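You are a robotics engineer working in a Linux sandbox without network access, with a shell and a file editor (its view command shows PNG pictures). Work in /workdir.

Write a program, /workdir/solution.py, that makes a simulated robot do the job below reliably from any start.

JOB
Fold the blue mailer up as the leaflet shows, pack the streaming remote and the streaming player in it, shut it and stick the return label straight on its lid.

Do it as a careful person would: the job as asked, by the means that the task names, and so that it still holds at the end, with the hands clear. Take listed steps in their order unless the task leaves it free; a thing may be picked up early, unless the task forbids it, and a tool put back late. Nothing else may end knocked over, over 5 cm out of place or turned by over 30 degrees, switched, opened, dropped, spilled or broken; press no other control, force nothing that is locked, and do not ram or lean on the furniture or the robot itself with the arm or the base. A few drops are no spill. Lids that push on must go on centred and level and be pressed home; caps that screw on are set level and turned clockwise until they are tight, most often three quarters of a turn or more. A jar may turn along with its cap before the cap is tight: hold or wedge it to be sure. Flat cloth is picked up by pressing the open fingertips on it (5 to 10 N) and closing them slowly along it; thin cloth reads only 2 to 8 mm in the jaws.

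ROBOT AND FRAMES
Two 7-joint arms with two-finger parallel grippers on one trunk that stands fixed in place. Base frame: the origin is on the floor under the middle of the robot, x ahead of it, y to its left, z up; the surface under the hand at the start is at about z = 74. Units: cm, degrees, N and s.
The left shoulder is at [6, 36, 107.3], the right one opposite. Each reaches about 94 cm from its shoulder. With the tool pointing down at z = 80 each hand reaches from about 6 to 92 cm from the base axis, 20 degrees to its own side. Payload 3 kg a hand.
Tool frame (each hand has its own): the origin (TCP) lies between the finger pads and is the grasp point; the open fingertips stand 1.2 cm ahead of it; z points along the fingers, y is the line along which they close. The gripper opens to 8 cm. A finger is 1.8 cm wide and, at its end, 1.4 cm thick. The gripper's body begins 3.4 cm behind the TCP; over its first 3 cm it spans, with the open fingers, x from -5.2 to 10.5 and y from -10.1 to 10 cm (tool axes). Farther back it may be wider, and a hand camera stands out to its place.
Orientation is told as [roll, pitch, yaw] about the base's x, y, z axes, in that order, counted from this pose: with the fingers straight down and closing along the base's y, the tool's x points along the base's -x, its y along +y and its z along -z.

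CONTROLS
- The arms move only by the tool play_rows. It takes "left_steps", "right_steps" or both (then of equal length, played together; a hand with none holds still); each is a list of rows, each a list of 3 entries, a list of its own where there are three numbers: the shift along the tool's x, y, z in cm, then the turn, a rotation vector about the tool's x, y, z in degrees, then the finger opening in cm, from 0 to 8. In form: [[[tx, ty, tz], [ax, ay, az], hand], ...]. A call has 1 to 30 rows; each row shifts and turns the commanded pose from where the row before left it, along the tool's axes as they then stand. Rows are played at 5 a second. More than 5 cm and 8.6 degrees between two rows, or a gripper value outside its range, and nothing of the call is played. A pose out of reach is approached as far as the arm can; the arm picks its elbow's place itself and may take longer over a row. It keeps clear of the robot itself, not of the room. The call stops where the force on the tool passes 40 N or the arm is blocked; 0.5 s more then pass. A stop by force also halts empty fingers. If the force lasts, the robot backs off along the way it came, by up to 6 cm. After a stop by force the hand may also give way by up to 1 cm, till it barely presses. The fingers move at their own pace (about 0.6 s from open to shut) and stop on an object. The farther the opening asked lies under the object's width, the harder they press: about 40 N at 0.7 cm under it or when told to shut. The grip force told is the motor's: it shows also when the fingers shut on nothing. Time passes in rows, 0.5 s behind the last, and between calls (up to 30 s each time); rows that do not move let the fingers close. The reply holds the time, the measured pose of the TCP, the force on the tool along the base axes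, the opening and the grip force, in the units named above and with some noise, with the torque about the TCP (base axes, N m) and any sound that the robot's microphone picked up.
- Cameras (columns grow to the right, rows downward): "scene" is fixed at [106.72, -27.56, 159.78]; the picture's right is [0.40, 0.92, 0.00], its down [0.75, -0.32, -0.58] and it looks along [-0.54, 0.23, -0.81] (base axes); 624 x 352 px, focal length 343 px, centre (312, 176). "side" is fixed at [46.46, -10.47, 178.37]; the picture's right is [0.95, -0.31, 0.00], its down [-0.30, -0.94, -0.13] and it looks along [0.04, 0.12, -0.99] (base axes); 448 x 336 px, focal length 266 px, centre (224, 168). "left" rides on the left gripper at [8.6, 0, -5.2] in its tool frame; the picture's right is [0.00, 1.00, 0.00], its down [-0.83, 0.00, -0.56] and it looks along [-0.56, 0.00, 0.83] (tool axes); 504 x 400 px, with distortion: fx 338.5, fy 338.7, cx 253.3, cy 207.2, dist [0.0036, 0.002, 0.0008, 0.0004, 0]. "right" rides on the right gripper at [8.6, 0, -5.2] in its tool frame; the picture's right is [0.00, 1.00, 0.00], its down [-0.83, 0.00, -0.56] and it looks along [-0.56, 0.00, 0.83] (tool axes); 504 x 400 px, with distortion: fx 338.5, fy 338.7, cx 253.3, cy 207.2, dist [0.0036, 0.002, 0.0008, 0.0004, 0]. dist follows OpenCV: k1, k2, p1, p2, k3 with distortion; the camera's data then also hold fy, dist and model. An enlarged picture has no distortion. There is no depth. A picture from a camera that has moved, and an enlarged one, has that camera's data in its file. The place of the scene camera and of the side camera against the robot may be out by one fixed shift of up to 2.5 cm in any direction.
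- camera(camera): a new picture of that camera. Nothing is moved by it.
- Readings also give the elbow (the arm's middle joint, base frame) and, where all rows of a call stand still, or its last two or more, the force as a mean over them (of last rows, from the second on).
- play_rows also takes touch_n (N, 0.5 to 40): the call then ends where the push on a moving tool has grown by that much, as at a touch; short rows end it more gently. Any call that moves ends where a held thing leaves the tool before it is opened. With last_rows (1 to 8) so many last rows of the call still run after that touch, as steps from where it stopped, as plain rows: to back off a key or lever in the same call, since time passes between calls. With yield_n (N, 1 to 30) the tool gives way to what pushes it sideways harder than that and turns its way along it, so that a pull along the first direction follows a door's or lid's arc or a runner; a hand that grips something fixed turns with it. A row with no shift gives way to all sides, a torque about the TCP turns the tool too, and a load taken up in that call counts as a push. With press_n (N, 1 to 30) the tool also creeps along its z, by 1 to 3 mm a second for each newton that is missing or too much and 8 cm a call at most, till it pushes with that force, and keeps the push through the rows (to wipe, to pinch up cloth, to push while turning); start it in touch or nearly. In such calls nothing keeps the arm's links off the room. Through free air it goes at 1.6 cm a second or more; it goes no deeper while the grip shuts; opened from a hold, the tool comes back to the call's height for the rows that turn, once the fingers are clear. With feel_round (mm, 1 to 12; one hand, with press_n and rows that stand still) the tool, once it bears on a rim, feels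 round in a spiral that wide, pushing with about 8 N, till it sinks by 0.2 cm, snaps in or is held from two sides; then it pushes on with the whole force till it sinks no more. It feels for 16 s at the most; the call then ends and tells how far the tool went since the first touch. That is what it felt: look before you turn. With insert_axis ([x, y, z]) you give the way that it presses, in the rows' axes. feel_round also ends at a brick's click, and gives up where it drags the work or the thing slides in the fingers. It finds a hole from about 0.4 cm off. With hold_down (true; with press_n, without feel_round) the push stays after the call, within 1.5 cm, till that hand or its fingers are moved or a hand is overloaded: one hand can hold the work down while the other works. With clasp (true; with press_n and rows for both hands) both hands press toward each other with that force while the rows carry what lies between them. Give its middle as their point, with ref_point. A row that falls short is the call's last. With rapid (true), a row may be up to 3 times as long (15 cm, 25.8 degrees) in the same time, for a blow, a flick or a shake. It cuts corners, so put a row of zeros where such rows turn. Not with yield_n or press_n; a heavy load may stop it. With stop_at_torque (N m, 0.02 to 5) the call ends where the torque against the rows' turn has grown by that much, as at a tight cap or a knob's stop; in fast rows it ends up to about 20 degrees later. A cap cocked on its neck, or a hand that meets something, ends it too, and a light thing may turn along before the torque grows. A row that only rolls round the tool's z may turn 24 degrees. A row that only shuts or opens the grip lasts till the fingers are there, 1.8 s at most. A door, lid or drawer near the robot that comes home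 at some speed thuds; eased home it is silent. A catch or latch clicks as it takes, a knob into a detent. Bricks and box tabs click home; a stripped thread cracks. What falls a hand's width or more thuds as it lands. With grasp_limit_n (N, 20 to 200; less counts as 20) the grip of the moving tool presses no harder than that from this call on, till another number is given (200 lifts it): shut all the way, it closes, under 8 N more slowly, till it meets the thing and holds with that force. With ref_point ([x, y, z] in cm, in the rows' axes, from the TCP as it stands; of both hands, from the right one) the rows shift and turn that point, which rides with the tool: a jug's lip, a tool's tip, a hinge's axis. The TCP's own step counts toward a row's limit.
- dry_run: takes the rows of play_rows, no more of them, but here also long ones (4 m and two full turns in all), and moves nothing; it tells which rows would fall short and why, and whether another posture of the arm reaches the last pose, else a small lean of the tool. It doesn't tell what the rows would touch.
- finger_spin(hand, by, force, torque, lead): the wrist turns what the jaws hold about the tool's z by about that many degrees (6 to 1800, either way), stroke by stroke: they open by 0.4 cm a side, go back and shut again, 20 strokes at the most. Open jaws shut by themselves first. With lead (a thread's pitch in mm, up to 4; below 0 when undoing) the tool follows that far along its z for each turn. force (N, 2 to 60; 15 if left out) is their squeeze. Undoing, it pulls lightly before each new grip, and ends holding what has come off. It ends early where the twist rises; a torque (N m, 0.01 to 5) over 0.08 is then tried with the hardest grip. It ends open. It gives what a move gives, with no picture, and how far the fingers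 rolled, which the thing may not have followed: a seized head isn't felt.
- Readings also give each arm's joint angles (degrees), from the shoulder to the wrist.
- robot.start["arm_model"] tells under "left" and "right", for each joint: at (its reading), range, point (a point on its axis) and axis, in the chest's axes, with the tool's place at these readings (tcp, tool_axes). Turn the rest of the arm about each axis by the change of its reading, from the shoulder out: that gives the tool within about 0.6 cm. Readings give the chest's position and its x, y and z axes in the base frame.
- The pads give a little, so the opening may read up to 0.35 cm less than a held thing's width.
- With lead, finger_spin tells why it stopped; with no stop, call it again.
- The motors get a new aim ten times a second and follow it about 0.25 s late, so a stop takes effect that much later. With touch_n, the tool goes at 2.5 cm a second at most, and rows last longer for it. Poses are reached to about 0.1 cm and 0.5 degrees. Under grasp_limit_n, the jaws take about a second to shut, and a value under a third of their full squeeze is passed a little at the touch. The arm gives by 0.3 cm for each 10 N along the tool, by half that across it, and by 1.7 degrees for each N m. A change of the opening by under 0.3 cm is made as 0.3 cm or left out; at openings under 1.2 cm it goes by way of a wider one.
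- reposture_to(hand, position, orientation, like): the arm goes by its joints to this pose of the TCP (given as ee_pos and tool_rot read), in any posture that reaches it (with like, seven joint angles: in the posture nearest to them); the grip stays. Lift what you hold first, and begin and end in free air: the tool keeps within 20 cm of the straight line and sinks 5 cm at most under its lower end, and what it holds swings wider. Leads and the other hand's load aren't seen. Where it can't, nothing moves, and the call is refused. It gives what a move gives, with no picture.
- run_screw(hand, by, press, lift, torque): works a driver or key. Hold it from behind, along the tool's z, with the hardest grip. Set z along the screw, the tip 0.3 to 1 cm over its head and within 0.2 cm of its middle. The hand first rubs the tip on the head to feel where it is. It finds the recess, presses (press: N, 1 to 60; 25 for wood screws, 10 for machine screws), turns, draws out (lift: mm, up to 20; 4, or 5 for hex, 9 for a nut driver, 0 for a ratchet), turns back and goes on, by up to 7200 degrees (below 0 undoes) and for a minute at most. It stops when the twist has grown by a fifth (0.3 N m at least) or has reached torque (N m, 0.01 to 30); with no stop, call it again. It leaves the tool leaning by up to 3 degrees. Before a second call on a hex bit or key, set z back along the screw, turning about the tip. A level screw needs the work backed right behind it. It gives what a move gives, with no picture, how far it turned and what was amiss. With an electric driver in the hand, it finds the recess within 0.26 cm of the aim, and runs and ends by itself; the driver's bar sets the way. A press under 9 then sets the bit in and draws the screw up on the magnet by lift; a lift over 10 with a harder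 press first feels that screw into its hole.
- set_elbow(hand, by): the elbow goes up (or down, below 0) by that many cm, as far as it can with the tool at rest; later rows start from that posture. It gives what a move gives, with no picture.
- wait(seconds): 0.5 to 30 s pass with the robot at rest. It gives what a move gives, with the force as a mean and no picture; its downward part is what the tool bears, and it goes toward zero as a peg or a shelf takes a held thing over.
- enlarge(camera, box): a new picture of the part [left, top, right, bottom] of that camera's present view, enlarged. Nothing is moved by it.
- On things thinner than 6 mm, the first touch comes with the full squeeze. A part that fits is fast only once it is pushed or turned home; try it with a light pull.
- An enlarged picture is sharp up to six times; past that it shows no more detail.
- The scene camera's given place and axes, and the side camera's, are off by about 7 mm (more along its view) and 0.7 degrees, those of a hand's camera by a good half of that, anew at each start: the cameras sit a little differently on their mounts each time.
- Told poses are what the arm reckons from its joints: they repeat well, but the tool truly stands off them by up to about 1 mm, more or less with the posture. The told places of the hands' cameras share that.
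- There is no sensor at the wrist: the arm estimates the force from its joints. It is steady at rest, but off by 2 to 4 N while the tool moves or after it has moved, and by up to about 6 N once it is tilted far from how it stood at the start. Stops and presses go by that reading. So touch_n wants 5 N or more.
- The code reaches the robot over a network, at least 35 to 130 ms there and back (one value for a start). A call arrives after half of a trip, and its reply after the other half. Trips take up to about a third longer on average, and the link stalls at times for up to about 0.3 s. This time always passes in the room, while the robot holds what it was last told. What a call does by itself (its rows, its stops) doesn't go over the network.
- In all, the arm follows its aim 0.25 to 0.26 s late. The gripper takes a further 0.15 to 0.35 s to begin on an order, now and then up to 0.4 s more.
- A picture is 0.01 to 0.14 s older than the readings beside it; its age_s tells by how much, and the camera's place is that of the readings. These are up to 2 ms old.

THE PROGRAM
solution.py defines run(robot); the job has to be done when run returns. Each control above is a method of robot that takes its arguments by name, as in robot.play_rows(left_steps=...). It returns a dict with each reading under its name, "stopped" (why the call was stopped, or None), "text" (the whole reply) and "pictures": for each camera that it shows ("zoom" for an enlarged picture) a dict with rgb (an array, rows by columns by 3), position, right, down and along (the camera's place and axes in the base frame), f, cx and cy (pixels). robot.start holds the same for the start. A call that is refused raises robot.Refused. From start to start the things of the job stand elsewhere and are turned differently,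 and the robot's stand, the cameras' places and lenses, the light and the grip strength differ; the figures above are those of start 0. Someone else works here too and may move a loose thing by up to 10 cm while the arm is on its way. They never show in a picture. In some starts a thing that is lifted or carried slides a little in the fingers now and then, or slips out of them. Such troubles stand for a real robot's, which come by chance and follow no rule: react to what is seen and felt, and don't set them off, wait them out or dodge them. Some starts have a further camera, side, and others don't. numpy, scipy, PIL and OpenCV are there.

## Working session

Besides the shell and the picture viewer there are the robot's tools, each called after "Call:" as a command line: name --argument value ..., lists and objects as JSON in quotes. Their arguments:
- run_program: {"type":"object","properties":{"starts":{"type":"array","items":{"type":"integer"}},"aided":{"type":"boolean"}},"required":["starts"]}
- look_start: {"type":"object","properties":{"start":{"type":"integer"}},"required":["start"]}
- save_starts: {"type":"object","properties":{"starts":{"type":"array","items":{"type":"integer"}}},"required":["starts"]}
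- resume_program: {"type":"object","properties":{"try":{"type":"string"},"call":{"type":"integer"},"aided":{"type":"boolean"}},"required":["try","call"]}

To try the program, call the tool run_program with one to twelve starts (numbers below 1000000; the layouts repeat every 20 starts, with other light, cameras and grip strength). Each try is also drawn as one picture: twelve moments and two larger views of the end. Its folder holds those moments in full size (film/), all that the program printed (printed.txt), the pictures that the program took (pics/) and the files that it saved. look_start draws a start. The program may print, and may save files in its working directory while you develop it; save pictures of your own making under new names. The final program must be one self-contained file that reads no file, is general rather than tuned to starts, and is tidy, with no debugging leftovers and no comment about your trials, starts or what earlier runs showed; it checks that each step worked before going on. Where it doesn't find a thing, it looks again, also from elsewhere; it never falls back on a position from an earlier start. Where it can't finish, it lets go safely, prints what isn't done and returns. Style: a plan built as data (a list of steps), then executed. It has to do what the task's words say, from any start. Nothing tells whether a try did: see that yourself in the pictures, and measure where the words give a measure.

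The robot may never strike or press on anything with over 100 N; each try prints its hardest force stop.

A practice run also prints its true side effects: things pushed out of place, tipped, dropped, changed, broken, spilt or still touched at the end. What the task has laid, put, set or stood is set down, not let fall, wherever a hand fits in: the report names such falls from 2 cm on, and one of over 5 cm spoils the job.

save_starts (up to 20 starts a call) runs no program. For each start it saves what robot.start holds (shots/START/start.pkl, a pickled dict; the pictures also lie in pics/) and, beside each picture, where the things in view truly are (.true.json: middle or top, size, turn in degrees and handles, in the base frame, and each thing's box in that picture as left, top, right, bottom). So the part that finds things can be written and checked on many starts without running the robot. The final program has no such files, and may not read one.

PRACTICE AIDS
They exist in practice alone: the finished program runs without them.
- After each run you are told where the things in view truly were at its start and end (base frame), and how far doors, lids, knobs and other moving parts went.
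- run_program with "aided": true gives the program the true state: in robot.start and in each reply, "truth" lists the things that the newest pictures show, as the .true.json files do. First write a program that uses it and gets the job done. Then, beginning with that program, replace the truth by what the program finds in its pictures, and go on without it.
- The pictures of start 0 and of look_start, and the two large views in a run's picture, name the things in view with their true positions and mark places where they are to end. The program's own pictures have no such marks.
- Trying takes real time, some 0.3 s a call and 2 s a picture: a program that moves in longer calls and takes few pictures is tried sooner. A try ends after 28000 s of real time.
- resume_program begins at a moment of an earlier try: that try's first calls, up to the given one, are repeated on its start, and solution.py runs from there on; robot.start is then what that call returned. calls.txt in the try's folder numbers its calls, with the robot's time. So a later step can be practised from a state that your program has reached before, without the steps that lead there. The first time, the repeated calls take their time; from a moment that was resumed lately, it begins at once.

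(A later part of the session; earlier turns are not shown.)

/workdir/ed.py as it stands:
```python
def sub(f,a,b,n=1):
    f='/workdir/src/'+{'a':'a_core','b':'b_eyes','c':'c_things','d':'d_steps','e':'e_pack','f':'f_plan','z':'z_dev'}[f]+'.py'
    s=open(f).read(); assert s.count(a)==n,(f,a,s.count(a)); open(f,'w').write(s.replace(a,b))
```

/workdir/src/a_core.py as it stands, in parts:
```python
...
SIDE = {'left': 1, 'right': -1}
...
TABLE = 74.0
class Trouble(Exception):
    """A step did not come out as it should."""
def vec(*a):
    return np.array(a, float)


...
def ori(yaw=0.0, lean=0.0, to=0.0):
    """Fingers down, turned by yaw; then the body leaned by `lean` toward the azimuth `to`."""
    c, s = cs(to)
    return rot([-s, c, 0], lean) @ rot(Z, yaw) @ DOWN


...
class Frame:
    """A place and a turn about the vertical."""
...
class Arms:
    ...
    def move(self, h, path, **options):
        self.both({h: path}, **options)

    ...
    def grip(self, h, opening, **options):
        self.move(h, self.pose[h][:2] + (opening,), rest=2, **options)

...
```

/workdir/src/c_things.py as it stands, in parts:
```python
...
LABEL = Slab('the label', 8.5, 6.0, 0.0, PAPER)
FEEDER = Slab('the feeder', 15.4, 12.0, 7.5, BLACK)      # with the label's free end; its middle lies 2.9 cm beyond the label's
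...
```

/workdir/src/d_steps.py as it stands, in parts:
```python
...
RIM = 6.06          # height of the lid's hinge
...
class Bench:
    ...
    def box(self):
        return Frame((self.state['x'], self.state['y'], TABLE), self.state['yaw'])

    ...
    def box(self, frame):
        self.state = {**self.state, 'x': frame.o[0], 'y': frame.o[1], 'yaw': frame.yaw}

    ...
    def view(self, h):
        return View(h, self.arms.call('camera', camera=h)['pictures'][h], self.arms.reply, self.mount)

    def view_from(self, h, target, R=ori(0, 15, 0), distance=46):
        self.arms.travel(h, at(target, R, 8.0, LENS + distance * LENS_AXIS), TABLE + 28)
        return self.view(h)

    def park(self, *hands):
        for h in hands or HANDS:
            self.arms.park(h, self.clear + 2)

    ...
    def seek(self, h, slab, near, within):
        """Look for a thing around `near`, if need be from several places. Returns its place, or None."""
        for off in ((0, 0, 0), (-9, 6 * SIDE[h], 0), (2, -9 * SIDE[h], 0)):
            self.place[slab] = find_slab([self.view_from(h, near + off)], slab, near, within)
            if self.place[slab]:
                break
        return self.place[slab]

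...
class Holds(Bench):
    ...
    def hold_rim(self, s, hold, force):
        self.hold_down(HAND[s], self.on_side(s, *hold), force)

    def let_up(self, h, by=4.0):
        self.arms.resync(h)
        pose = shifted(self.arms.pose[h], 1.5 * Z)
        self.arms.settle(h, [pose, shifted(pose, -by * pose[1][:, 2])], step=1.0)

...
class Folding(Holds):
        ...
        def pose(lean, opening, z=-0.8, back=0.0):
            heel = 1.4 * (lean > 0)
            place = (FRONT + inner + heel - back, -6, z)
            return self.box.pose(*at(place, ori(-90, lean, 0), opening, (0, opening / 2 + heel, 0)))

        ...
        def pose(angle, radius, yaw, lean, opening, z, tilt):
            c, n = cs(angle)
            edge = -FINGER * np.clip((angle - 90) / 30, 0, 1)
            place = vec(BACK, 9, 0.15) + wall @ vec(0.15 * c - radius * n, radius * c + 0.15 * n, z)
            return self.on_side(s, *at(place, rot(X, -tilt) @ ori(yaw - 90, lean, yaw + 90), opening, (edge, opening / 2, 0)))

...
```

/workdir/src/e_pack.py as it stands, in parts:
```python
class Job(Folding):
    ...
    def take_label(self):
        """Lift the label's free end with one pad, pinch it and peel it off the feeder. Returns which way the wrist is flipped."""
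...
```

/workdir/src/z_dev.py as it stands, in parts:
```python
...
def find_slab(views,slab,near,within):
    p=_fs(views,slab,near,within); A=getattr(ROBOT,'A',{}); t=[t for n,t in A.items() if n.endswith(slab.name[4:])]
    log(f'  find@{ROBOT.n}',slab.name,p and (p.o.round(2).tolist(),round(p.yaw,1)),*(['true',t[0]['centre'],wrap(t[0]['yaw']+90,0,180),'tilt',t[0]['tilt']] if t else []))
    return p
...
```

```bash
cd /workdir && grep -v '^   \[' runs/094_start21/log.txt | cut -c1-200 | head -50
```

```text
  find@23 the label ([51.6, -31.83, 81.5], 25.6) true [51.5, -31.8, 81.5] 26.0 tilt 0
  find@29 the label ([51.53, -31.89, 81.5], 25.5) true [51.5, -31.8, 81.5] 26.0 tilt 0
L 55 10 3 45 1 REF ok ok | ok ok err 0.05 gap 3.1 [30, 14, 27, 130, -83, 41, -147] [8, 28, 0, 125, 72, 47, -142]
L 55 10 3 45 -1 ok | ok ok err 0.11 gap 8.5 [30, 14, 26, 130, -84, 41, 33] [8, 28, 1, 125, 71, 47, -142]
L 55 0 3 45 1 REF ok ok | ok ok err 0.02 gap 3.2 [50, 2, -4, 145, -92, 30, -142] [13, 30, 7, 121, 76, 40, -137]
L 55 0 3 45 -1 ok | ok ok err 0.06 gap 8.5 [47, 2, -1, 144, -91, 31, 38] [14, 30, 6, 121, 76, 40, -137]
L 52.5 3 3 45 1 REF ok ok | ok ok err 0.07 gap 3.1 [52, 3, 0, 143, -86, 34, -142] [12, 27, 6, 127, 78, 41, -141]
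L 52.5 3 3 45 -1 ok | ok ok err 0.06 gap 8.6 [45, 2, 7, 144, -87, 34, 38] [11, 27, 6, 127, 77, 41, -141]
L 55 12 3 50 1 REF ok ok | ok ok err 0.05 gap 3.5 [31, 16, 27, 127, -83, 43, -147] [4, 29, 0, 124, 73, 53, -146]
L 55 12 3 50 -1 ok | ok ok err 0.05 gap 9.0 [27, 17, 31, 127, -83, 45, 33] [3, 29, 1, 124, 72, 53, -146]
L 55 -1 3 50 1 REF ok ok | ok ok err 0.05 gap 3.5 [49, 1, -4, 146, -92, 30, -142] [12, 32, 7, 120, 81, 44, -142]
L 55 -1 3 50 -1 ok | ok ok err 0.07 gap 9.1 [46, 1, -1, 146, -93, 30, 39] [12, 32, 8, 120, 80, 44, -141]
L 55 5 -3.9 45 1 REF ok ok | ok ok err 0.03 gap 0.1 [33, 7, 18, 138, -86, 36, -144] [10, 22, 7, 135, 81, 40, -146]
L 55 5 -3.9 45 -1 ok | ok ok err 0.05 gap 5.8 [35, 7, 16, 138, -86, 35, 35] [12, 22, 5, 135, 81, 41, -146]
END @161 real628
```

```bash
cd /workdir && python3 - <<'E'
from ed import sub
sub('d','''ASIDE = vec(-3.9, 8.7, 6.85), ori(-90, 45, 90), 0.0          # on the side wall, clear of the closing lid
''','''ASIDE = vec(-3.9, 8.7, 6.85), ori(-90, 45, 90), 0.0          # on the side wall, clear of the closing lid
BEHIND = vec(3.0, 8.7, 6.85), ori(-90, 45, 90), 0.0          # on the side wall, clear of the hand with the label
''')
sub('d','''        self.place = {}                             # where the other things were last seen
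''','''        self.place = {}                             # where the other things were last seen
        self.feeder = None                          # where the feeder presents the label
''')
sub('d','''    def find(self, h, slab, near, within):
        """Look for a thing around `near`, if need be from several places."""
        for off in ((0, 0, 0), (-9, 6 * SIDE[h], 0), (2, -9 * SIDE[h], 0)):
            self.place[slab] = find_slab([self.view_from(h, near + off)], slab, near, within)
            if self.place[slab]:
                return self.place[slab]
        raise Trouble(slab.name + ' is not to be seen')
''','''    def seek(self, h, slab, near, within):
        """Look for a thing around `near`, if need be from several places. Returns its place, or None."""
        for off in ((0, 0, 0), (-9, 6 * SIDE[h], 0), (2, -9 * SIDE[h], 0)):
            self.place[slab] = find_slab([self.view_from(h, near + off)], slab, near, within)
            if self.place[slab]:
                break
        return self.place[slab]

    def find(self, h, slab, near, within):
        if not self.seek(h, slab, near, within):
            raise Trouble(slab.name + ' is not to be seen')
        return self.place[slab]
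''')
sub('d','''        self.find_label()

    def find_label(self):
        return self.find('right', LABEL, vec(self.edge + 20, -38, TABLE + FEEDER.height), 24)
''','''        self.feeder = self.find('right', LABEL, vec(self.edge + 20, -39, TABLE + FEEDER.height), 20)
''')
sub('d','self.place[LABEL].sub((2.9, 0, 0), 0)','self.feeder.sub((2.9, 0, 0), 0)')
sub('e','''        label = self.find_label()
''','''        label = self.feeder = self.find(h, LABEL, self.feeder.o, 12)
''')
sub('e','''        arms.grip(h, 0.0)
        arms.move(h, pose(-0.7, 5, 0), step=0.3, rest=1)
''','''        arms.grip(h, 0.0)
        self.place[LABEL] = None
        arms.move(h, pose(-0.7, 5, 0), step=0.3, rest=1)
''')
sub('e','''        """Set the label's far end on the lid and roll the rest down behind it."""
        arms, h, s = self.arms, 'right', self.take_label()
''','''        """Set the label's far end on the lid and roll the rest down behind it. The box is held, for the glue clings to the pad."""
        if not self.place[LABEL] and self.seek('left', LABEL, self.lid, 7):
            return
        self.hold_rim(1, BEHIND, 15)
        arms, h, s = self.arms, 'right', self.take_label()
''')
sub('e','''        self.view('left')  # DEV
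''','')
sub('e','''        self.view(h)  # DEV
''','')
sub('e','''        self.park(h)
        self.label_on_lid()

    def label_on_lid(self):
        return self.find('left', LABEL, self.box.o + (RIM + 0.1) * Z, 7)
''','''        self.park(h)
        self.let_up('left')
        self.label_on_lid()

    @property
    def lid(self):
        """The middle of the shut lid."""
        return self.box.o + (RIM + 0.1) * Z

    def label_on_lid(self):
        return self.find('left', LABEL, self.lid, 7)
''')
sub('z',"'state','edge','end','clear')","'state','edge','end','clear')},feeder=job.feeder and (job.feeder.o,job.feeder.yaw),x={")
sub('z',"job.arms.pose=S['pose'];","job.arms.pose=S['pose']; job.feeder=Frame(*(S.get('feeder') or S['place'][LABEL.name]));")
E
./mk && grep -n "feeder" src/z_dev.py | cut -c1-260; grep -rn "DEV" src/
```

```text
70:    SNAP.setdefault(k,dict(n=R.n,job={a:getattr(job,a) for a in('mount','shape','locked','state','edge','end','clear')},feeder=job.feeder and (job.feeder.o,job.feeder.yaw),x={},place={s.name:p and (p.o,p.yaw) for s,p in job.place.items()},
86:        job.__dict__.update(S['job']); job.arms.pose=S['pose']; job.feeder=Frame(*(S.get('feeder') or S['place'][LABEL.name])); job.place={s:S['place'][s.name] and Frame(*S['place'][s.name]) for s in(REMOTE,PLAYER,LABEL) if s.name in S['place']}
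```

Call:
run_program --starts '[24,25,27,29,31,33,35,39]' --aided true

```text
start 24: the program ran to its end; ended at 1399 s after 609 calls; force stops 0; side effects: none; picture: runs/095_start24/film.png
truly, at the start (base frame, cm): blue mailer middle [58.1, -12.6, 74.1], turned -106.0 degrees; streaming remote middle [57.1, 28.4, 74.8], turned 11.0 degrees; blue mailer inside top [58.5, -12.7, 74.3], turned -106.0 degrees; streaming player middle [66.8, 21.1, 74.8], turned -173.0 degrees; return label middle [61.4, -36.8, 81.5], turned -116.0 degrees; blue mailer right outer wall middle [54.7, -24.4, 74.1], turned to -0.0 degrees (shut 90.0, open 0.0); blue mailer right front ear middle [47.1, -21.2, 74.1], turned to -0.0 degrees (shut 90.0, open 0.0); blue mailer right wall top middle [53.8, -27.6, 74.1], turned to 0.0 degrees (shut 90.0, open 0.0); blue mailer right inner wall middle [52.9, -30.7, 74.1], turned to 0.0 degrees (shut 90.0, open 0.0); blue mailer front wall middle [50.1, -10.3, 74.1], turned to 0.0 degrees (shut 90.0, open 0.0); blue mailer right back ear middle [62.9, -25.8, 74.1], turned to 0.0 degrees (shut 90.0, open 0.0); blue mailer back wall middle [66.1, -14.9, 74.1], turned to -0.0 degrees (shut 90.0, open 0.0); label feeder middle [65.1, -38.6, 77.7], turned -116.0 degrees; blue mailer right lid wing middle [71.2, -27.1, 74.1], turned to 0.0 degrees (shut 90.0, open 0.0); blue mailer left front ear middle [53.3, 0.6, 74.1], turned to -0.0 degrees (shut 90.0, open 0.0); blue mailer left inner wall middle [63.2, 5.5, 74.1], turned to 0.0 degrees (shut 90.0, open 0.0)
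truly, at the end (base frame, cm): blue mailer middle [55.6, 2.4, 74.1], turned -90.0 degrees; blue mailer inside top [56.0, 2.4, 74.3], turned -90.0 degrees; streaming player middle [55.4, 3.0, 76.7], turned 180.0 degrees; return label middle [55.7, 0.6, 80.0], turned -91.0 degrees; label feeder middle [65.1, -38.6, 77.7], turned -116.0 degrees; blue mailer left wall top middle [55.6, 11.4, 80.0], turned to 93.5 degrees (shut 90.0, open 0.0); bottom letter boxes door middle [74.7, -70.6, 107.0], turned to 0.0 degrees (shut 0.0, open 105.0); blue mailer left outer wall middle [55.6, 11.8, 77.1], turned to 89.5 degrees (shut 90.0, open 0.0); blue mailer left front ear middle [52.5, 11.4, 77.0], turned to 89.5 degrees (shut 90.0, open 0.0); blue mailer left lid wing middle [55.7, 10.6, 77.7], turned to 90.9 degrees (shut 90.0, open 0.0); blue mailer left inner wall middle [55.6, 11.1, 77.1], turned to 85.8 degrees (shut 90.0, open 0.0); blue mailer left back ear middle [58.5, 11.5, 76.9], turned to 89.5 degrees (shut 90.0, open 0.0); blue mailer right wall top middle [55.7, -6.6, 80.1], turned to 86.8 degrees (shut 90.0, open 0.0)
truly, parts that move: blue mailer right outer wall turns from 90 (shut) to 0 (open) degrees: -0 at the start, -0 to 93.2 on the way, 89.5 at the end; blue mailer right front ear turns from 90 (shut) to 0 (open) degrees: -0 at the start, -35.8 to 144.1 on the way, 89.5 at the end; blue mailer right wall top turns from 90 (shut) to 0 (open) degrees: 0 at the start, 0 to 93.9 on the way, 86.8 at the end; blue mailer right inner wall turns from 90 (shut) to 0 (open) degrees: 0 at the start, 0 to 109.1 on the way, 92.5 at the end; blue mailer front wall turns from 90 (shut) to 0 (open) degrees: 0 at the start, 0 to 152.2 on the way, 89.4 at the end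; blue mailer right back ear turns from 90 (shut) to 0 (open) degrees: 0 at the start, -1.3 to 166.3 on the way, 89.5 at the end; blue mailer back wall turns from 90 (shut) to 0 (open) degrees: -0 at the start, -0.3 to 136.6 on the way, 91 at the end; blue mailer right lid wing turns from 90 (shut) to 0 (open) degrees: 0 at the start, -6.1 to 172 on the way, 91.3 at the end
pack the remote: the remote is not in the fingers
The mailer is folded, packed, shut and labelled.

start 25: the program ran to its end; ended at 1398 s after 589 calls; force stops 1, the hardest at 40 N; side effects: none; picture: runs/095_start25/film.png
truly, at the start (base frame, cm): blue mailer middle [57.1, 1.3, 74.1], turned -107.0 degrees; streaming remote middle [55.5, 28.2, 74.8], turned 64.0 degrees; blue mailer inside top [57.5, 1.2, 74.3], turned -107.0 degrees; streaming player middle [68.0, 27.9, 74.8], turned 154.0 degrees; return label middle [60.6, -35.8, 81.5], turned -55.0 degrees; blue mailer right inner wall middle [51.6, -16.7, 74.1], turned to 0.0 degrees (shut 90.0, open 0.0); blue mailer right wall top middle [52.5, -13.6, 74.1], turned to 0.0 degrees (shut 90.0, open 0.0); blue mailer right outer wall middle [53.5, -10.5, 74.1], turned to -0.0 degrees (shut 90.0, open 0.0); label feeder middle [63.9, -33.4, 77.7], turned -55.0 degrees; blue mailer right back ear middle [61.6, -12.0, 74.1], turned to 0.0 degrees (shut 90.0, open 0.0); blue mailer left front ear middle [52.6, 14.5, 74.1], turned to -0.0 degrees (shut 90.0, open 0.0); blue mailer left inner wall middle [62.6, 19.3, 74.1], turned to 0.0 degrees (shut 90.0, open 0.0); blue mailer right front ear middle [45.9, -7.2, 74.1], turned to -0.0 degrees (shut 90.0, open 0.0); blue mailer left wall top middle [61.7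, 16.2, 74.1], turned to 0.0 degrees (shut 90.0, open 0.0); blue mailer left outer wall middle [60.7, 13.0, 74.1], turned to -0.0 degrees (shut 90.0, open 0.0); blue mailer right lid wing middle [69.9, -13.5, 74.1], turned to 0.0 degrees (shut 90.0, open 0.0)
truly, at the end (base frame, cm): blue mailer middle [55.4, 6.9, 74.1], turned -90.0 degrees; streaming remote middle [55.1, 7.1, 75.1], turned 0.0 degrees; blue mailer inside top [55.8, 6.9, 74.3], turned -90.0 degrees; streaming player middle [55.3, 7.8, 76.7], turned -179.0 degrees; return label middle [55.4, 4.7, 80.0], turned -90.0 degrees; bottom letter boxes door middle [74.7, -60.6, 107.0], turned to 0.0 degrees (shut 0.0, open 105.0); label feeder middle [63.9, -33.4, 77.7], turned -55.0 degrees; blue mailer left wall top middle [55.3, 15.9, 80.0], turned to 91.2 degrees (shut 90.0, open 0.0); blue mailer left outer wall middle [55.3, 16.2, 77.1], turned to 89.5 degrees (shut 90.0, open 0.0); blue mailer left front ear middle [52.3, 15.9, 77.0], turned to 89.5 degrees (shut 90.0, open 0.0); blue mailer left lid wing middle [55.4, 15.0, 77.7], turned to 92.5 degrees (shut 90.0, open 0.0); blue mailer left inner wall middle [55.3, 15.5, 77.1], turned to 88.1 degrees (shut 90.0, open 0.0); blue mailer left back ear middle [58.3, 15.9, 76.9], turned to 89.5 degrees (shut 90.0, open 0.0); blue mailer lid middle [55.4, 6.9, 79.8], turned to 91.5 degrees (shut 90.0, open 0.0)
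truly, parts that move: blue mailer right inner wall turns from 90 (shut) to 0 (open) degrees: 0 at the start, 0 to 117.3 on the way, 93.9 at the end; blue mailer right wall top turns from 90 (shut) to 0 (open) degrees: 0 at the start, 0 to 95.5 on the way, 85.4 at the end; blue mailer right outer wall turns from 90 (shut) to 0 (open) degrees: -0 at the start, -0 to 93.2 on the way, 89.5 at the end; blue mailer right back ear turns from 90 (shut) to 0 (open) degrees: 0 at the start, -1.3 to 166.9 on the way, 89.5 at the end; blue mailer left front ear turns from 90 (shut) to 0 (open) degrees: -0 at the start, -37.3 to 144.3 on the way, 89.5 at the end; blue mailer left inner wall turns from 90 (shut) to 0 (open) degrees: 0 at the start, 0 to 105.2 on the way, 88.1 at the end; blue mailer right front ear turns from 90 (shut) to 0 (open) degrees: -0 at the start, -37.3 to 146.2 on the way, 89.5 at the end; blue mailer left wall top turns from 90 (shut) to 0 (open) degrees: 0 at the start, -0.2 to 99.4 on the way, 91.2 at the end
crease the front wall: the crease front stands at 139 degrees
The mailer is folded, packed, shut and labelled.

start 27: the program ran to its end; ended at 179 s after 100 calls; force stops 0; side effects: none; picture: runs/095_start27/film.png
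truly, at the start (base frame, cm): blue mailer middle [53.7, -3.8, 74.1], turned -103.0 degrees; streaming remote middle [53.0, 31.3, 74.8], turned 104.0 degrees; blue mailer inside top [54.1, -3.9, 74.3], turned -103.0 degrees; streaming player middle [68.0, 20.6, 74.8], turned -133.0 degrees; return label middle [64.5, -38.7, 81.5], turned -74.0 degrees; blue mailer left inner wall middle [58.1, 14.5, 74.1], turned to 0.0 degrees (shut 90.0, open 0.0); blue mailer left wall top middle [57.3, 11.4, 74.1], turned to 0.0 degrees (shut 90.0, open 0.0); blue mailer left front ear middle [48.4, 9.2, 74.1], turned to -0.0 degrees (shut 90.0, open 0.0); blue mailer left outer wall middle [56.6, 8.2, 74.1], turned to -0.0 degrees (shut 90.0, open 0.0); blue mailer left back ear middle [64.3, 5.4, 74.1], turned to 0.0 degrees (shut 90.0, open 0.0); label feeder middle [68.3, -37.6, 77.7], turned -74.0 degrees; blue mailer front wall middle [45.6, -1.8, 74.1], turned to 0.0 degrees (shut 90.0, open 0.0); blue mailer right lid wing middle [67.5, -17.7, 74.1], turned to 0.0 degrees (shut 90.0, open 0.0); blue mailer right back ear middle [59.1, -16.7, 74.1], turned to 0.0 degrees (shut 90.0, open 0.0); blue mailer right inner wall middle [49.4, -22.1, 74.1], turned to 0.0 degrees (shut 90.0, open 0.0); blue mailer right wall top middle [50.1, -18.9, 74.1], turned to 0.0 degrees (shut 90.0, open 0.0)
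truly, at the end (base frame, cm): blue mailer middle [53.7, -3.8, 74.1], turned -103.0 degrees; streaming remote middle [59.6, 27.6, 74.8], turned 104.0 degrees; blue mailer inside top [54.1, -3.9, 74.3], turned -103.0 degrees; streaming player middle [68.0, 20.6, 74.8], turned -133.0 degrees; return label middle [64.5, -38.7, 81.5], turned -74.0 degrees; bottom letter boxes door middle [74.7, -65.6, 107.0], turned to 0.0 degrees (shut 0.0, open 105.0); label feeder middle [68.3, -37.6, 77.7], turned -74.0 degrees; blue mailer right inner wall middle [49.4, -22.1, 74.1], turned to 0.0 degrees (shut 90.0, open 0.0); blue mailer right wall top middle [50.1, -18.9, 74.1], turned to 0.0 degrees (shut 90.0, open 0.0); blue mailer right outer wall middle [50.9, -15.7, 74.1], turned to -0.0 degrees (shut 90.0, open 0.0); blue mailer right back ear middle [59.1, -16.7, 74.1], turned to 0.0 degrees (shut 90.0, open 0.0); blue mailer left inner wall middle [58.1, 14.5, 74.1], turned to 0.0 degrees (shut 90.0, open 0.0)
truly, parts that move: blue mailer left inner wall turns from 90 (shut) to 0 (open) degrees: 0 at the start, 0 to 0 on the way, 0 at the end; blue mailer left wall top turns from 90 (shut) to 0 (open) degrees: 0 at the start, 0 to 0 on the way, 0 at the end; blue mailer left front ear turns from 90 (shut) to 0 (open) degrees: -0 at the start, -0 to -0 on the way, -0 at the end; blue mailer left outer wall turns from 90 (shut) to 0 (open) degrees: -0 at the start, -0 to -0 on the way, -0 at the end; blue mailer left back ear turns from 90 (shut) to 0 (open) degrees: 0 at the start, 0 to 0 on the way, 0 at the end; blue mailer front wall turns from 90 (shut) to 0 (open) degrees: 0 at the start, 0 to 0 on the way, 0 at the end; blue mailer right lid wing turns from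 90 (shut) to 0 (open) degrees: 0 at the start, 0 to 0 on the way, 0 at the end; blue mailer right back ear turns from 90 (shut) to 0 (open) degrees: 0 at the start, 0 to 0 on the way, 0 at the end
set the remote aside: stopped in row 7 (left hand): the force on the tool changed by as much as was asked; the commanded pose now lies on the row's line, as far along as the tool got
set the remote aside: the remote does not stay where it was seen
set the remote aside: the remote does not stay where it was seen
set the remote aside: dev: skipped
Not done: set the remote aside; draw the player aside; raise the front wall; bend the back wall; raise the back wall; crease the front wall; fold the left ears in; fold the right ears in; raise the right side wall; roll the right inner wall in and lock it; raise the left side wall; roll the left inner wall in and lock it; fold the left wing in; fold the right wing in; fold the tuck flap in; pack the remote; pack the player; bring the lid over; tuck the lid in; press the lid home; lay the label on the lid; press the label on; have the label straight and wholly on the lid

start 29: the program ran to its end; ended at 984 s after 436 calls; force stops 6, the hardest at 44 N; side effects: none; picture: runs/095_start29/film.png
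truly, at the start (base frame, cm): blue mailer middle [47.2, -4.2, 74.1], turned -74.0 degrees; streaming remote middle [53.3, 32.3, 74.8], turned -76.0 degrees; blue mailer inside top [47.6, -4.1, 74.3], turned -74.0 degrees; streaming player middle [66.3, 29.8, 74.8], turned 176.0 degrees; return label middle [52.6, -38.7, 81.5], turned -112.0 degrees; blue mailer right outer wall middle [50.5, -16.0, 74.1], turned to -0.0 degrees (shut 90.0, open 0.0); blue mailer right wall top middle [51.4, -19.2, 74.1], turned to 0.0 degrees (shut 90.0, open 0.0); blue mailer right back ear middle [58.2, -12.9, 74.1], turned to 0.0 degrees (shut 90.0, open 0.0); blue mailer right inner wall middle [52.3, -22.3, 74.1], turned to 0.0 degrees (shut 90.0, open 0.0); blue mailer right front ear middle [42.4, -17.4, 74.1], turned to -0.0 degrees (shut 90.0, open 0.0); blue mailer right lid wing middle [66.0, -9.6, 74.1], turned to 0.0 degrees (shut 90.0, open 0.0); blue mailer left lid wing middle [60.3, 10.3, 74.1], turned to 0.0 degrees (shut 90.0, open 0.0); blue mailer back wall middle [55.2, -1.9, 74.1], turned to -0.0 degrees (shut 90.0, open 0.0); blue mailer left inner wall middle [42.0, 13.9, 74.1], turned to 0.0 degrees (shut 90.0, open 0.0); blue mailer left back ear middle [52.0, 9.0, 74.1], turned to 0.0 degrees (shut 90.0, open 0.0); blue mailer left wall top middle [42.9, 10.8, 74.1], turned to 0.0 degrees (shut 90.0, open 0.0)
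truly, at the end (base frame, cm): blue mailer middle [55.4, 7.7, 74.1], turned -87.0 degrees; streaming remote middle [42.7, 52.8, 74.8], turned 0.0 degrees; blue mailer inside top [55.8, 7.7, 74.3], turned -87.0 degrees; streaming player middle [54.3, 44.1, 74.8], turned 176.0 degrees; return label middle [52.6, -38.7, 81.5], turned -112.0 degrees; blue mailer left lid wing middle [61.3, 18.4, 85.1], turned to 0.0 degrees (shut 90.0, open 0.0); label feeder middle [56.4, -40.3, 77.7], turned -112.0 degrees; blue mailer tuck flap middle [60.9, 8.0, 92.8], turned to 1.5 degrees (shut 90.0, open 0.0); blue mailer left inner wall middle [54.4, 26.5, 74.2], turned to 0.2 degrees (shut 90.0, open 0.0); blue mailer left front ear middle [51.4, 17.2, 77.3], turned to 73.5 degrees (shut 90.0, open 0.0); blue mailer left wall top middle [54.6, 23.3, 74.2], turned to 0.3 degrees (shut 90.0, open 0.0); blue mailer left back ear middle [58.8, 17.0, 77.5], turned to 86.7 degrees (shut 90.0, open 0.0); blue mailer lid middle [61.8, 8.0, 85.0], turned to 22.2 degrees (shut 90.0, open 0.0); blue mailer left outer wall middle [54.8, 20.0, 74.2], turned to 0.1 degrees (shut 90.0, open 0.0)
truly, parts that move: blue mailer right outer wall turns from 90 (shut) to 0 (open) degrees: -0 at the start, -0 to 93.4 on the way, 38.8 at the end; blue mailer right wall top turns from 90 (shut) to 0 (open) degrees: 0 at the start, 0 to 65.8 on the way, 36.6 at the end; blue mailer right back ear turns from 90 (shut) to 0 (open) degrees: 0 at the start, -1.2 to 167.5 on the way, 72.9 at the end; blue mailer right inner wall turns from 90 (shut) to 0 (open) degrees: 0 at the start, 0 to 111.7 on the way, 66.5 at the end; blue mailer right front ear turns from 90 (shut) to 0 (open) degrees: -0 at the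 start, -36.7 to 149.2 on the way, 75.4 at the end; blue mailer right lid wing turns from 90 (shut) to 0 (open) degrees: 0 at the start, -2.9 to 0 on the way, -1.4 at the end; blue mailer left lid wing turns from 90 (shut) to 0 (open) degrees: 0 at the start, 0 to 0 on the way, 0 at the end; blue mailer back wall turns from 90 (shut) to 0 (open) degrees: -0 at the start, -0.5 to 138.4 on the way, 74.1 at the end
roll the right inner wall in and lock it: the tabs have not clicked home
roll the right inner wall in and lock it: stopped in row 7 (right hand): the force on the tool passed its limit at 43 N (the readings are from after the stop); the commanded pose is now the measured one
roll the right inner wall in and lock it: stopped in row 8 (right hand): the force on the tool passed its limit at 42 N (the readings are from after the stop); the commanded pose is now the measured one
roll the right inner wall in and lock it: dev: skipped
Not done: roll the right inner wall in and lock it; raise the left side wall; roll the left inner wall in and lock it; fold the left wing in; fold the right wing in; fold the tuck flap in; pack the remote; pack the player; bring the lid over; tuck the lid in; press the lid home; lay the label on the lid; press the label on; have the label straight and wholly on the lid

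start 31: the program ran to its end; ended at 1422 s after 608 calls; force stops 2, the hardest at 41 N; side effects: none; picture: runs/095_start31/film.png
truly, at the start (base frame, cm): blue mailer middle [44.7, -10.8, 74.1], turned -106.0 degrees; streaming remote middle [44.3, 20.9, 74.8], turned -64.0 degrees; blue mailer inside top [45.1, -11.0, 74.3], turned -106.0 degrees; streaming player middle [60.2, 17.0, 74.8], turned -97.0 degrees; return label middle [51.8, -43.6, 81.5], turned -59.0 degrees; label feeder middle [55.3, -41.5, 77.7], turned -59.0 degrees; blue mailer left inner wall middle [50.1, 7.2, 74.1], turned to 0.0 degrees (shut 90.0, open 0.0); blue mailer left wall top middle [49.2, 4.1, 74.1], turned to 0.0 degrees (shut 90.0, open 0.0); blue mailer left outer wall middle [48.2, 1.0, 74.1], turned to -0.0 degrees (shut 90.0, open 0.0); blue mailer right lid wing middle [57.7, -25.5, 74.1], turned to 0.0 degrees (shut 90.0, open 0.0); blue mailer left back ear middle [55.8, -2.3, 74.1], turned to 0.0 degrees (shut 90.0, open 0.0); blue mailer left front ear middle [40.1, 2.4, 74.1], turned to -0.0 degrees (shut 90.0, open 0.0); blue mailer right back ear middle [49.4, -24.1, 74.1], turned to 0.0 degrees (shut 90.0, open 0.0); blue mailer left lid wing middle [63.6, -5.6, 74.1], turned to 0.0 degrees (shut 90.0, open 0.0); blue mailer lid middle [60.6, -15.5, 74.1], turned to -0.0 degrees (shut 90.0, open 0.0); blue mailer tuck flap middle [68.1, -17.8, 74.1], turned to -0.0 degrees (shut 90.0, open 0.0)
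truly, at the end (base frame, cm): blue mailer middle [56.1, -0.4, 74.1], turned -91.0 degrees; streaming remote middle [55.9, 0.1, 75.1], turned 0.0 degrees; blue mailer inside top [56.5, -0.4, 74.3], turned -91.0 degrees; streaming player middle [56.1, -0.1, 76.7], turned 179.0 degrees; return label middle [56.3, -2.6, 80.0], turned -90.0 degrees; label feeder middle [55.3, -41.5, 77.7], turned -59.0 degrees; bottom letter boxes door middle [64.7, -70.6, 107.0], turned to 0.0 degrees (shut 0.0, open 105.0); teal t-shirt middle [73.0, 43.3, 78.1], its own corners (two of the hem, then the upper outer ends) [[79.4, 43.3, 74.6], [73.3, 43.1, 74.6], [69.5, 52.7, 74.6], [78.0, 35.2, 74.6]], the middle of its top edge [65.4, 46.2, 75.1], 18% lying open; blue mailer right wall top middle [56.0, -9.4, 80.1], turned to 86.6 degrees (shut 90.0, open 0.0); blue mailer left wall top middle [56.2, 8.6, 80.1], turned to 80.9 degrees (shut 90.0, open 0.0); blue mailer right outer wall middle [56.0, -9.8, 77.1], turned to 89.5 degrees (shut 90.0, open 0.0); blue mailer right front ear middle [53.0, -9.4, 77.0], turned to 89.5 degrees (shut 90.0, open 0.0); network plug middle [66.6, -53.8, 74.6], turned 90.0 degrees; blue mailer right lid wing middle [56.2, -8.5, 77.7], turned to 93.1 degrees (shut 90.0, open 0.0); blue mailer right inner wall middle [56.1, -9.1, 77.2], turned to 92.7 degrees (shut 90.0, open 0.0); blue mailer left front ear middle [53.2, 8.6, 77.0], turned to 89.5 degrees (shut 90.0, open 0.0)
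truly, parts that move: blue mailer left inner wall turns from 90 (shut) to 0 (open) degrees: 0 at the start, 0 to 107.8 on the way, 98.4 at the end; blue mailer left wall top turns from 90 (shut) to 0 (open) degrees: 0 at the start, -0.2 to 98.4 on the way, 80.9 at the end; blue mailer left outer wall turns from 90 (shut) to 0 (open) degrees: -0 at the start, -0 to 90.4 on the way, 89.6 at the end; blue mailer right lid wing turns from 90 (shut) to 0 (open) degrees: 0 at the start, -7.2 to 172 on the way, 93.1 at the end; blue mailer left back ear turns from 90 (shut) to 0 (open) degrees: 0 at the start, -4.8 to 164.5 on the way, 89.5 at the end; blue mailer left front ear turns from 90 (shut) to 0 (open) degrees: -0 at the start, -28.9 to 144.9 on the way, 89.5 at the end; blue mailer right back ear turns from 90 (shut) to 0 (open) degrees: 0 at the start, -1.2 to 165.9 on the way, 89.5 at the end; blue mailer left lid wing turns from 90 (shut) to 0 (open) degrees: 0 at the start, 0 to 172 on the way, 92.4 at the end
The mailer is folded, packed, shut and labelled.

start 33: the program ran to its end; ended at 1385 s after 605 calls; force stops 1, the hardest at 40 N; side effects: none; picture: runs/095_start33/film.png
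truly, at the start (base frame, cm): blue mailer middle [54.5, 0.2, 74.1], turned -79.0 degrees; streaming remote middle [47.2, 38.6, 74.8], turned 169.0 degrees; blue mailer inside top [54.9, 0.3, 74.3], turned -79.0 degrees; streaming player middle [62.5, 30.9, 74.8], turned 157.0 degrees; return label middle [51.2, -34.1, 81.5], turned -104.0 degrees; blue mailer right wall top middle [57.3, -15.1, 74.1], turned to 0.0 degrees (shut 90.0, open 0.0); blue mailer right inner wall middle [57.9, -18.3, 74.1], turned to 0.0 degrees (shut 90.0, open 0.0); blue mailer right outer wall middle [56.7, -11.9, 74.1], turned to -0.0 degrees (shut 90.0, open 0.0); blue mailer right front ear middle [48.5, -12.5, 74.1], turned to -0.0 degrees (shut 90.0, open 0.0); blue mailer right back ear middle [64.6, -9.5, 74.1], turned to 0.0 degrees (shut 90.0, open 0.0); label feeder middle [55.1, -35.2, 77.7], turned -104.0 degrees; blue mailer left inner wall middle [51.0, 18.7, 74.1], turned to 0.0 degrees (shut 90.0, open 0.0); blue mailer right lid wing middle [72.7, -6.9, 74.1], turned to 0.0 degrees (shut 90.0, open 0.0); blue mailer front wall middle [46.3, -1.3, 74.1], turned to 0.0 degrees (shut 90.0, open 0.0); blue mailer back wall middle [62.7, 1.7, 74.1], turned to -0.0 degrees (shut 90.0, open 0.0); blue mailer left wall top middle [51.6, 15.5, 74.1], turned to 0.0 degrees (shut 90.0, open 0.0)
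truly, at the end (base frame, cm): blue mailer middle [55.3, 4.8, 74.1], turned -90.0 degrees; streaming remote middle [54.9, 4.9, 75.1], turned 179.0 degrees; streaming player middle [55.3, 5.2, 76.7], turned 179.0 degrees; return label middle [55.2, 2.5, 80.0], turned -91.0 degrees; label feeder middle [55.1, -35.2, 77.7], turned -104.0 degrees; blue mailer left wall top middle [55.3, 13.8, 80.1], turned to 85.0 degrees (shut 90.0, open 0.0); blue mailer left outer wall middle [55.3, 14.1, 77.1], turned to 89.5 degrees (shut 90.0, open 0.0); blue mailer left front ear middle [52.2, 13.8, 77.0], turned to 89.5 degrees (shut 90.0, open 0.0); blue mailer left lid wing middle [55.4, 12.9, 77.7], turned to 92.0 degrees (shut 90.0, open 0.0); blue mailer left inner wall middle [55.3, 13.4, 77.2], turned to 94.3 degrees (shut 90.0, open 0.0); blue mailer left back ear middle [58.3, 13.8, 76.9], turned to 89.5 degrees (shut 90.0, open 0.0); network plug middle [71.6, -43.8, 74.6], turned 90.0 degrees; network plug middle [71.6, -48.2, 74.6], turned 90.0 degrees
truly, parts that move: blue mailer right wall top turns from 90 (shut) to 0 (open) degrees: 0 at the start, 0 to 96.2 on the way, 83.8 at the end; blue mailer right inner wall turns from 90 (shut) to 0 (open) degrees: 0 at the start, 0 to 112 on the way, 95.5 at the end; blue mailer right outer wall turns from 90 (shut) to 0 (open) degrees: -0 at the start, -0 to 93.9 on the way, 89.6 at the end; blue mailer right front ear turns from 90 (shut) to 0 (open) degrees: -0 at the start, -39.1 to 147.4 on the way, 89.5 at the end; blue mailer right back ear turns from 90 (shut) to 0 (open) degrees: 0 at the start, -1.4 to 168.4 on the way, 89.5 at the end; blue mailer left inner wall turns from 90 (shut) to 0 (open) degrees: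 0 at the start, 0 to 106.2 on the way, 94.3 at the end; blue mailer right lid wing turns from 90 (shut) to 0 (open) degrees: 0 at the start, -5.3 to 172 on the way, 92.3 at the end; blue mailer front wall turns from 90 (shut) to 0 (open) degrees: 0 at the start, 0 to 153.2 on the way, 89.4 at the end
The mailer is folded, packed, shut and labelled.

start 35: the program ran to its end; ended at 1495 s after 653 calls; force stops 1, the hardest at 40 N; side effects: none; picture: runs/095_start35/film.png
truly, at the start (base frame, cm): blue mailer middle [55.8, -1.7, 74.1], turned -49.0 degrees; streaming remote middle [53.1, 38.0, 74.8], turned -94.0 degrees; blue mailer inside top [56.1, -1.4, 74.3], turned -49.0 degrees; streaming player middle [66.1, 33.1, 74.8], turned -21.0 degrees; return label middle [57.3, -29.0, 81.5], turned -105.0 degrees; blue mailer right front ear middle [57.0, -15.7, 74.1], turned to -0.0 degrees (shut 90.0, open 0.0); blue mailer right outer wall middle [63.8, -11.0, 74.1], turned to -0.0 degrees (shut 90.0, open 0.0); blue mailer right wall top middle [65.9, -13.5, 74.1], turned to 0.0 degrees (shut 90.0, open 0.0); blue mailer left lid wing middle [61.6, 17.0, 74.1], turned to 0.0 degrees (shut 90.0, open 0.0); blue mailer front wall middle [49.5, -7.1, 74.1], turned to 0.0 degrees (shut 90.0, open 0.0); label feeder middle [61.2, -30.1, 77.7], turned -105.0 degrees; blue mailer right inner wall middle [68.0, -15.9, 74.1], turned to 0.0 degrees (shut 90.0, open 0.0); blue mailer left back ear middle [54.6, 12.3, 74.1], turned to 0.0 degrees (shut 90.0, open 0.0); blue mailer right back ear middle [69.4, -4.9, 74.1], turned to 0.0 degrees (shut 90.0, open 0.0); blue mailer left inner wall middle [43.5, 12.6, 74.1], turned to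 0.0 degrees (shut 90.0, open 0.0); blue mailer left wall top middle [45.6, 10.1, 74.1], turned to 0.0 degrees (shut 90.0, open 0.0)
truly, at the end (base frame, cm): blue mailer middle [55.5, 10.3, 74.1], turned -91.0 degrees; streaming remote middle [55.4, 10.4, 75.1], turned 180.0 degrees; blue mailer inside top [55.9, 10.3, 74.3], turned -91.0 degrees; streaming player middle [55.6, 10.5, 76.7], turned 0.0 degrees; return label middle [46.0, -35.2, 108.5], turned -90.0 degrees; blue mailer left wall top middle [55.6, 19.3, 80.1], turned to 88.2 degrees (shut 90.0, open 0.0); label feeder middle [61.2, -30.1, 77.7], turned -105.0 degrees; blue mailer left front ear middle [52.6, 19.4, 77.0], turned to 89.5 degrees (shut 90.0, open 0.0); blue mailer left lid wing middle [55.7, 18.5, 77.8], turned to 90.8 degrees (shut 90.0, open 0.0); blue mailer left outer wall middle [55.7, 19.7, 77.1], turned to 89.5 degrees (shut 90.0, open 0.0); blue mailer left inner wall middle [55.6, 18.9, 77.2], turned to 91.1 degrees (shut 90.0, open 0.0); blue mailer left back ear middle [58.6, 19.3, 76.9], turned to 89.5 degrees (shut 90.0, open 0.0); blue mailer lid middle [55.6, 10.3, 80.0], turned to 90.1 degrees (shut 90.0, open 0.0); blue mailer tuck flap middle [50.4, 10.4, 77.2], turned to 89.5 degrees (shut 90.0, open 0.0); blue mailer front wall middle [50.1, 10.4, 77.1], turned to 89.3 degrees (shut 90.0, open 0.0); network plug middle [71.6, -43.8, 74.6], turned 90.0 degrees
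truly, parts that move: blue mailer right front ear turns from 90 (shut) to 0 (open) degrees: -0 at the start, -36.4 to 145.3 on the way, 89.5 at the end; blue mailer right outer wall turns from 90 (shut) to 0 (open) degrees: -0 at the start, -0 to 93.9 on the way, 89.5 at the end; blue mailer right wall top turns from 90 (shut) to 0 (open) degrees: 0 at the start, 0 to 96.9 on the way, 92.2 at the end; blue mailer left lid wing turns from 90 (shut) to 0 (open) degrees: 0 at the start, 0 to 172 on the way, 90.8 at the end; blue mailer front wall turns from 90 (shut) to 0 (open) degrees: 0 at the start, 0 to 152.7 on the way, 89.3 at the end; blue mailer right inner wall turns from 90 (shut) to 0 (open) degrees: 0 at the start, 0 to 112.3 on the way, 87.1 at the end; blue mailer left back ear turns from 90 (shut) to 0 (open) degrees: 0 at the start, -5.3 to 163.2 on the way, 89.5 at the end; blue mailer right back ear turns from 90 (shut) to 0 (open) degrees: 0 at the start, -1.2 to 169.3 on the way, 89.5 at the end
lay the label on the lid: the label is not to be seen
lay the label on the lid: the label is not to be seen
lay the label on the lid: the label is not to be seen
lay the label on the lid: dev: skipped
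Not done: lay the label on the lid; press the label on; have the label straight and wholly on the lid

start 39: the program ran to its end; ended at 1343 s after 591 calls; force stops 0; side effects: none; picture: runs/095_start39/film.png
truly, at the start (base frame, cm): blue mailer middle [58.6, -4.2, 74.1], turned -99.0 degrees; streaming remote middle [58.0, 28.8, 74.8], turned 29.0 degrees; blue mailer inside top [59.0, -4.2, 74.3], turned -99.0 degrees; streaming player middle [75.9, 22.7, 74.8], turned 177.0 degrees; return label middle [65.0, -36.7, 81.5], turned -115.0 degrees; blue mailer right wall top middle [56.2, -19.6, 74.1], turned to 0.0 degrees (shut 90.0, open 0.0); blue mailer right outer wall middle [56.7, -16.3, 74.1], turned to -0.0 degrees (shut 90.0, open 0.0); blue mailer right inner wall middle [55.7, -22.7, 74.1], turned to 0.0 degrees (shut 90.0, open 0.0); blue mailer right back ear middle [65.0, -16.6, 74.1], turned to 0.0 degrees (shut 90.0, open 0.0); blue mailer right front ear middle [48.7, -14.1, 74.1], turned to -0.0 degrees (shut 90.0, open 0.0); blue mailer right lid wing middle [73.4, -16.9, 74.1], turned to 0.0 degrees (shut 90.0, open 0.0); blue mailer back wall middle [66.9, -5.4, 74.1], turned to -0.0 degrees (shut 90.0, open 0.0); label feeder middle [68.7, -38.4, 77.7], turned -115.0 degrees; blue mailer front wall middle [50.4, -2.9, 74.1], turned to 0.0 degrees (shut 90.0, open 0.0); blue mailer lid middle [74.9, -6.7, 74.1], turned to -0.0 degrees (shut 90.0, open 0.0); blue mailer left inner wall middle [61.5, 14.4, 74.1], turned to 0.0 degrees (shut 90.0, open 0.0)
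truly, at the end (base frame, cm): blue mailer middle [55.7, 2.5, 74.1], turned -90.0 degrees; streaming remote middle [55.4, 3.0, 75.1], turned 0.0 degrees; blue mailer inside top [56.1, 2.5, 74.3], turned -90.0 degrees; streaming player middle [55.7, 3.2, 76.7], turned -179.0 degrees; return label middle [55.7, 0.5, 80.0], turned -90.0 degrees; label feeder middle [68.7, -38.4, 77.7], turned -115.0 degrees; blue mailer left wall top middle [55.7, 11.5, 80.1], turned to 83.8 degrees (shut 90.0, open 0.0); bottom letter boxes door middle [79.7, -65.6, 107.0], turned to 0.0 degrees (shut 0.0, open 105.0); blue mailer left outer wall middle [55.7, 11.9, 77.1], turned to 89.6 degrees (shut 90.0, open 0.0); blue mailer left front ear middle [52.6, 11.5, 77.0], turned to 89.5 degrees (shut 90.0, open 0.0); blue mailer left lid wing middle [55.8, 10.6, 77.7], turned to 92.6 degrees (shut 90.0, open 0.0); blue mailer left inner wall middle [55.7, 11.2, 77.2], turned to 95.5 degrees (shut 90.0, open 0.0); blue mailer left back ear middle [58.7, 11.5, 76.9], turned to 89.5 degrees (shut 90.0, open 0.0); blue mailer right wall top middle [55.7, -6.5, 80.1], turned to 81.2 degrees (shut 90.0, open 0.0)
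truly, parts that move: blue mailer right wall top turns from 90 (shut) to 0 (open) degrees: 0 at the start, 0 to 94.2 on the way, 81.2 at the end; blue mailer right outer wall turns from 90 (shut) to 0 (open) degrees: -0 at the start, -0 to 93.7 on the way, 89.6 at the end; blue mailer right inner wall turns from 90 (shut) to 0 (open) degrees: 0 at the start, 0 to 116.5 on the way, 98 at the end; blue mailer right back ear turns from 90 (shut) to 0 (open) degrees: 0 at the start, -1.2 to 169.7 on the way, 89.5 at the end; blue mailer right front ear turns from 90 (shut) to 0 (open) degrees: -0 at the start, -38.3 to 145.4 on the way, 89.5 at the end; blue mailer right lid wing turns from 90 (shut) to 0 (open) degrees: 0 at the start, -4.2 to 172 on the way, 92.2 at the end; blue mailer back wall turns from 90 (shut) to 0 (open) degrees: -0 at the start, -0.4 to 137.6 on the way, 91 at the end; blue mailer front wall turns from 90 (shut) to 0 (open) degrees: 0 at the start, 0 to 152.5 on the way, 89.4 at the end
crease the front wall: the crease front stands at 138 degrees
The mailer is folded, packed, shut and labelled.
```

```bash
cd /workdir; cut -c1-220 runs/095_start27/log.txt; ./lo 095_start27 1 150 | head -30
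```

```text
== 0 find the mailer, the table edge and the label @0 t0 real0
  find@22 the label ([64.45, -38.74, 81.5], 16.4) true [64.5, -38.7, 81.5] 16.0 tilt 0
  look@28 m0/0 (53.71 -3.64 -13.6)  | err (0.01 0.16 -0.6) 
  edge 40.46 end 61.0 [-0.1 -0.3  0.   0.4 -0.  -0.4] [ 0.3 -0.  -0.5  0.1 -0.  -0.1]
== 1 set the remote aside @28 t48 real63
  find@30 the remote ([52.9, 31.35, 74.0], 13.8) true [53.0, 31.3, 74.8] 14.0 tilt 0
  find@32 the remote ([53.43, 31.43, 74.0], 13.9) true [53.0, 31.3, 74.8] 14.0 tilt 0
  STOP@34 pick:1204 stopped in row 7 (left hand): the force on the tool changed by as much as was asked; the commanded pose now li
PRINT set the remote aside: stopped in row 7 (left hand): the force on the tool changed by as much as was asked; the commanded pose now lies on the row's line, as far along as the tool got
  look@48 m0 (53.70 -3.69 -13.6)  | err (0.00 0.11 -0.6) 
== 1 set the remote aside @48 t87 real111
  find@50 the remote ([39.82, 33.36, 74.0], -83.1) true [59.6, 27.6, 74.8] 14.0 tilt 0
  find@52 the remote ([38.24, 19.42, 74.0], -93.1) true [59.6, 27.6, 74.8] 14.0 tilt 0
  find@54 the remote ([37.87, 7.28, 74.0], -90.0) true [59.6, 27.6, 74.8] 14.0 tilt 0
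  find@56 the remote ([37.66, -0.54, 74.0], 83.6) true [59.6, 27.6, 74.8] 14.0 tilt 0
PRINT set the remote aside: the remote does not stay where it was seen
  look@69 m0 (53.70 -3.67 -13.6)  | err (0.00 0.13 -0.6) 
== 1 set the remote aside @69 t125 real158
  find@71 the remote ([38.54, -6.4, 74.0], -89.1) true [59.6, 27.6, 74.8] 14.0 tilt 0
  find@73 the remote ([37.99, -11.54, 74.0], 84.9) true [59.6, 27.6, 74.8] 14.0 tilt 0
  find@75 the remote ([38.14, -15.33, 74.0], 86.1) true [59.6, 27.6, 74.8] 14.0 tilt 0
  find@77 the remote ([38.12, -18.56, 74.0], 85.7) true [59.6, 27.6, 74.8] 14.0 tilt 0
PRINT set the remote aside: the remote does not stay where it was seen
  look@90 m0 (53.72 -3.69 -13.6)  | err (0.02 0.11 -0.6) 
== 1 set the remote aside @90 t160 real196
PRINT set the remote aside: dev: skipped
  look@100 m0 (53.70 -3.67 -13.6)  | err (0.00 0.13 -0.6) 
PRINT Not done: set the remote aside; draw the player aside; raise the front wall; bend the back wall; raise the back wall; crease the front wall; fold the left ears in; fold the right ears in; raise the right side wall;
END @100 real216
== 1 set the remote aside @28 t48 real63
  find@30 the remote ([52.9, 31.35, 74.0], 13.8) true [53.0, 31.3, 74.8] 14.0 tilt 0
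   [hover:1193 @31] l:[-9.1 33.7 15. ] F[-2  1  1] g8.00 | (53.72 -3.78 -13.5) 
  find@32 the remote ([53.43, 31.43, 74.0], 13.9) true [53.0, 31.3, 74.8] 14.0 tilt 0
   [pick:1203 @33] l:[-8.6 34.   3.1] F[-2  2  0] g6.21 | (53.74 -3.77 -13.4) 
  STOP@34 pick:1204 stopped in row 7 (left hand): the force on the tool changed by as much as was asked; the commanded pose now li
   [pick:1204 @34] l:[-8.5 34.   1.6] F[-1  2  1] g6.21 | (53.74 -3.77 -13.4) 
PRINT set the remote aside: stopped in row 7 (left hand): the force on the tool changed by as much as was asked; the commanded pose now lies on the ro
   [let_go:1392 @35] l:[-8.5 34.   6.5] F[ 1  1 -1] g8.00 | (53.74 -3.77 -13.4) 
   [park:200 @36] l:[-8.5 34.  14.9] F[-1  0 -1] g8.00 | (53.72 -3.78 -13.5) 
  look@48 m0 (53.70 -3.69 -13.6)  | err (0.00 0.11 -0.6) 
== 1 set the remote aside @48 t87 real111
   [hover:1193 @49] l:[-8.5 34.1 15. ] F[-2  2  1] g8.00 | (53.72 -3.78 -13.5) 
  find@50 the remote ([39.82, 33.36, 74.0], -83.1) true [59.6, 27.6, 74.8] 14.0 tilt 0
   [hover:1193 @51] l:[-22.2  32.8  15. ] F[0 1 0] g8.00 | (53.74 -3.76 -13.4) 
  find@52 the remote ([38.24, 19.42, 74.0], -93.1) true [59.6, 27.6, 74.8] 14.0 tilt 0
   [hover:1193 @53] l:[-20.5  18.8  15. ] F[-1  2  0] g8.00 | (53.74 -3.77 -13.4) 
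  find@54 the remote ([37.87, 7.28, 74.0], -90.0) true [59.6, 27.6, 74.8] 14.0 tilt 0
   [hover:1193 @55] l:[-18.    6.9  15. ] F[-2  2  0] g8.00 | (53.74 -3.76 -13.4) 
  find@56 the remote ([37.66, -0.54, 74.0], 83.6) true [59.6, 27.6, 74.8] 14.0 tilt 0
PRINT set the remote aside: the remote does not stay where it was seen
   [let_go:1392 @57] l:[-17.9   6.9  19.9] F[-1  1 -1] g8.00 | (53.74 -3.76 -13.4) 
  look@69 m0 (53.70 -3.67 -13.6)  | err (0.00 0.13 -0.6) 
== 1 set the remote aside @69 t125 real158
   [hover:1193 @70] l:[-16.3  -0.7  14.9] F[-2  3  1] g8.00 | (53.74 -3.76 -13.4) 
  find@71 the remote ([38.54, -6.4, 74.0], -89.1) true [59.6, 27.6, 74.8] 14.0 tilt 0
   [hover:1193 @72] l:[-14.1  -6.1  14.9] F[-1  3 -1] g8.00 | (53.74 -3.76 -13.4) 
  find@73 the remote ([37.99, -11.54, 74.0], 84.9) true [59.6, 27.6, 74.8] 14.0 tilt 0
   [hover:1193 @74] l:[-13.4 -11.4  14.9] F[-1  2  0] g8.00 | (53.74 -3.76 -13.4) 
  find@75 the remote ([38.14, -15.33, 74.0], 86.1) true [59.6, 27.6, 74.8] 14.0 tilt 0
```

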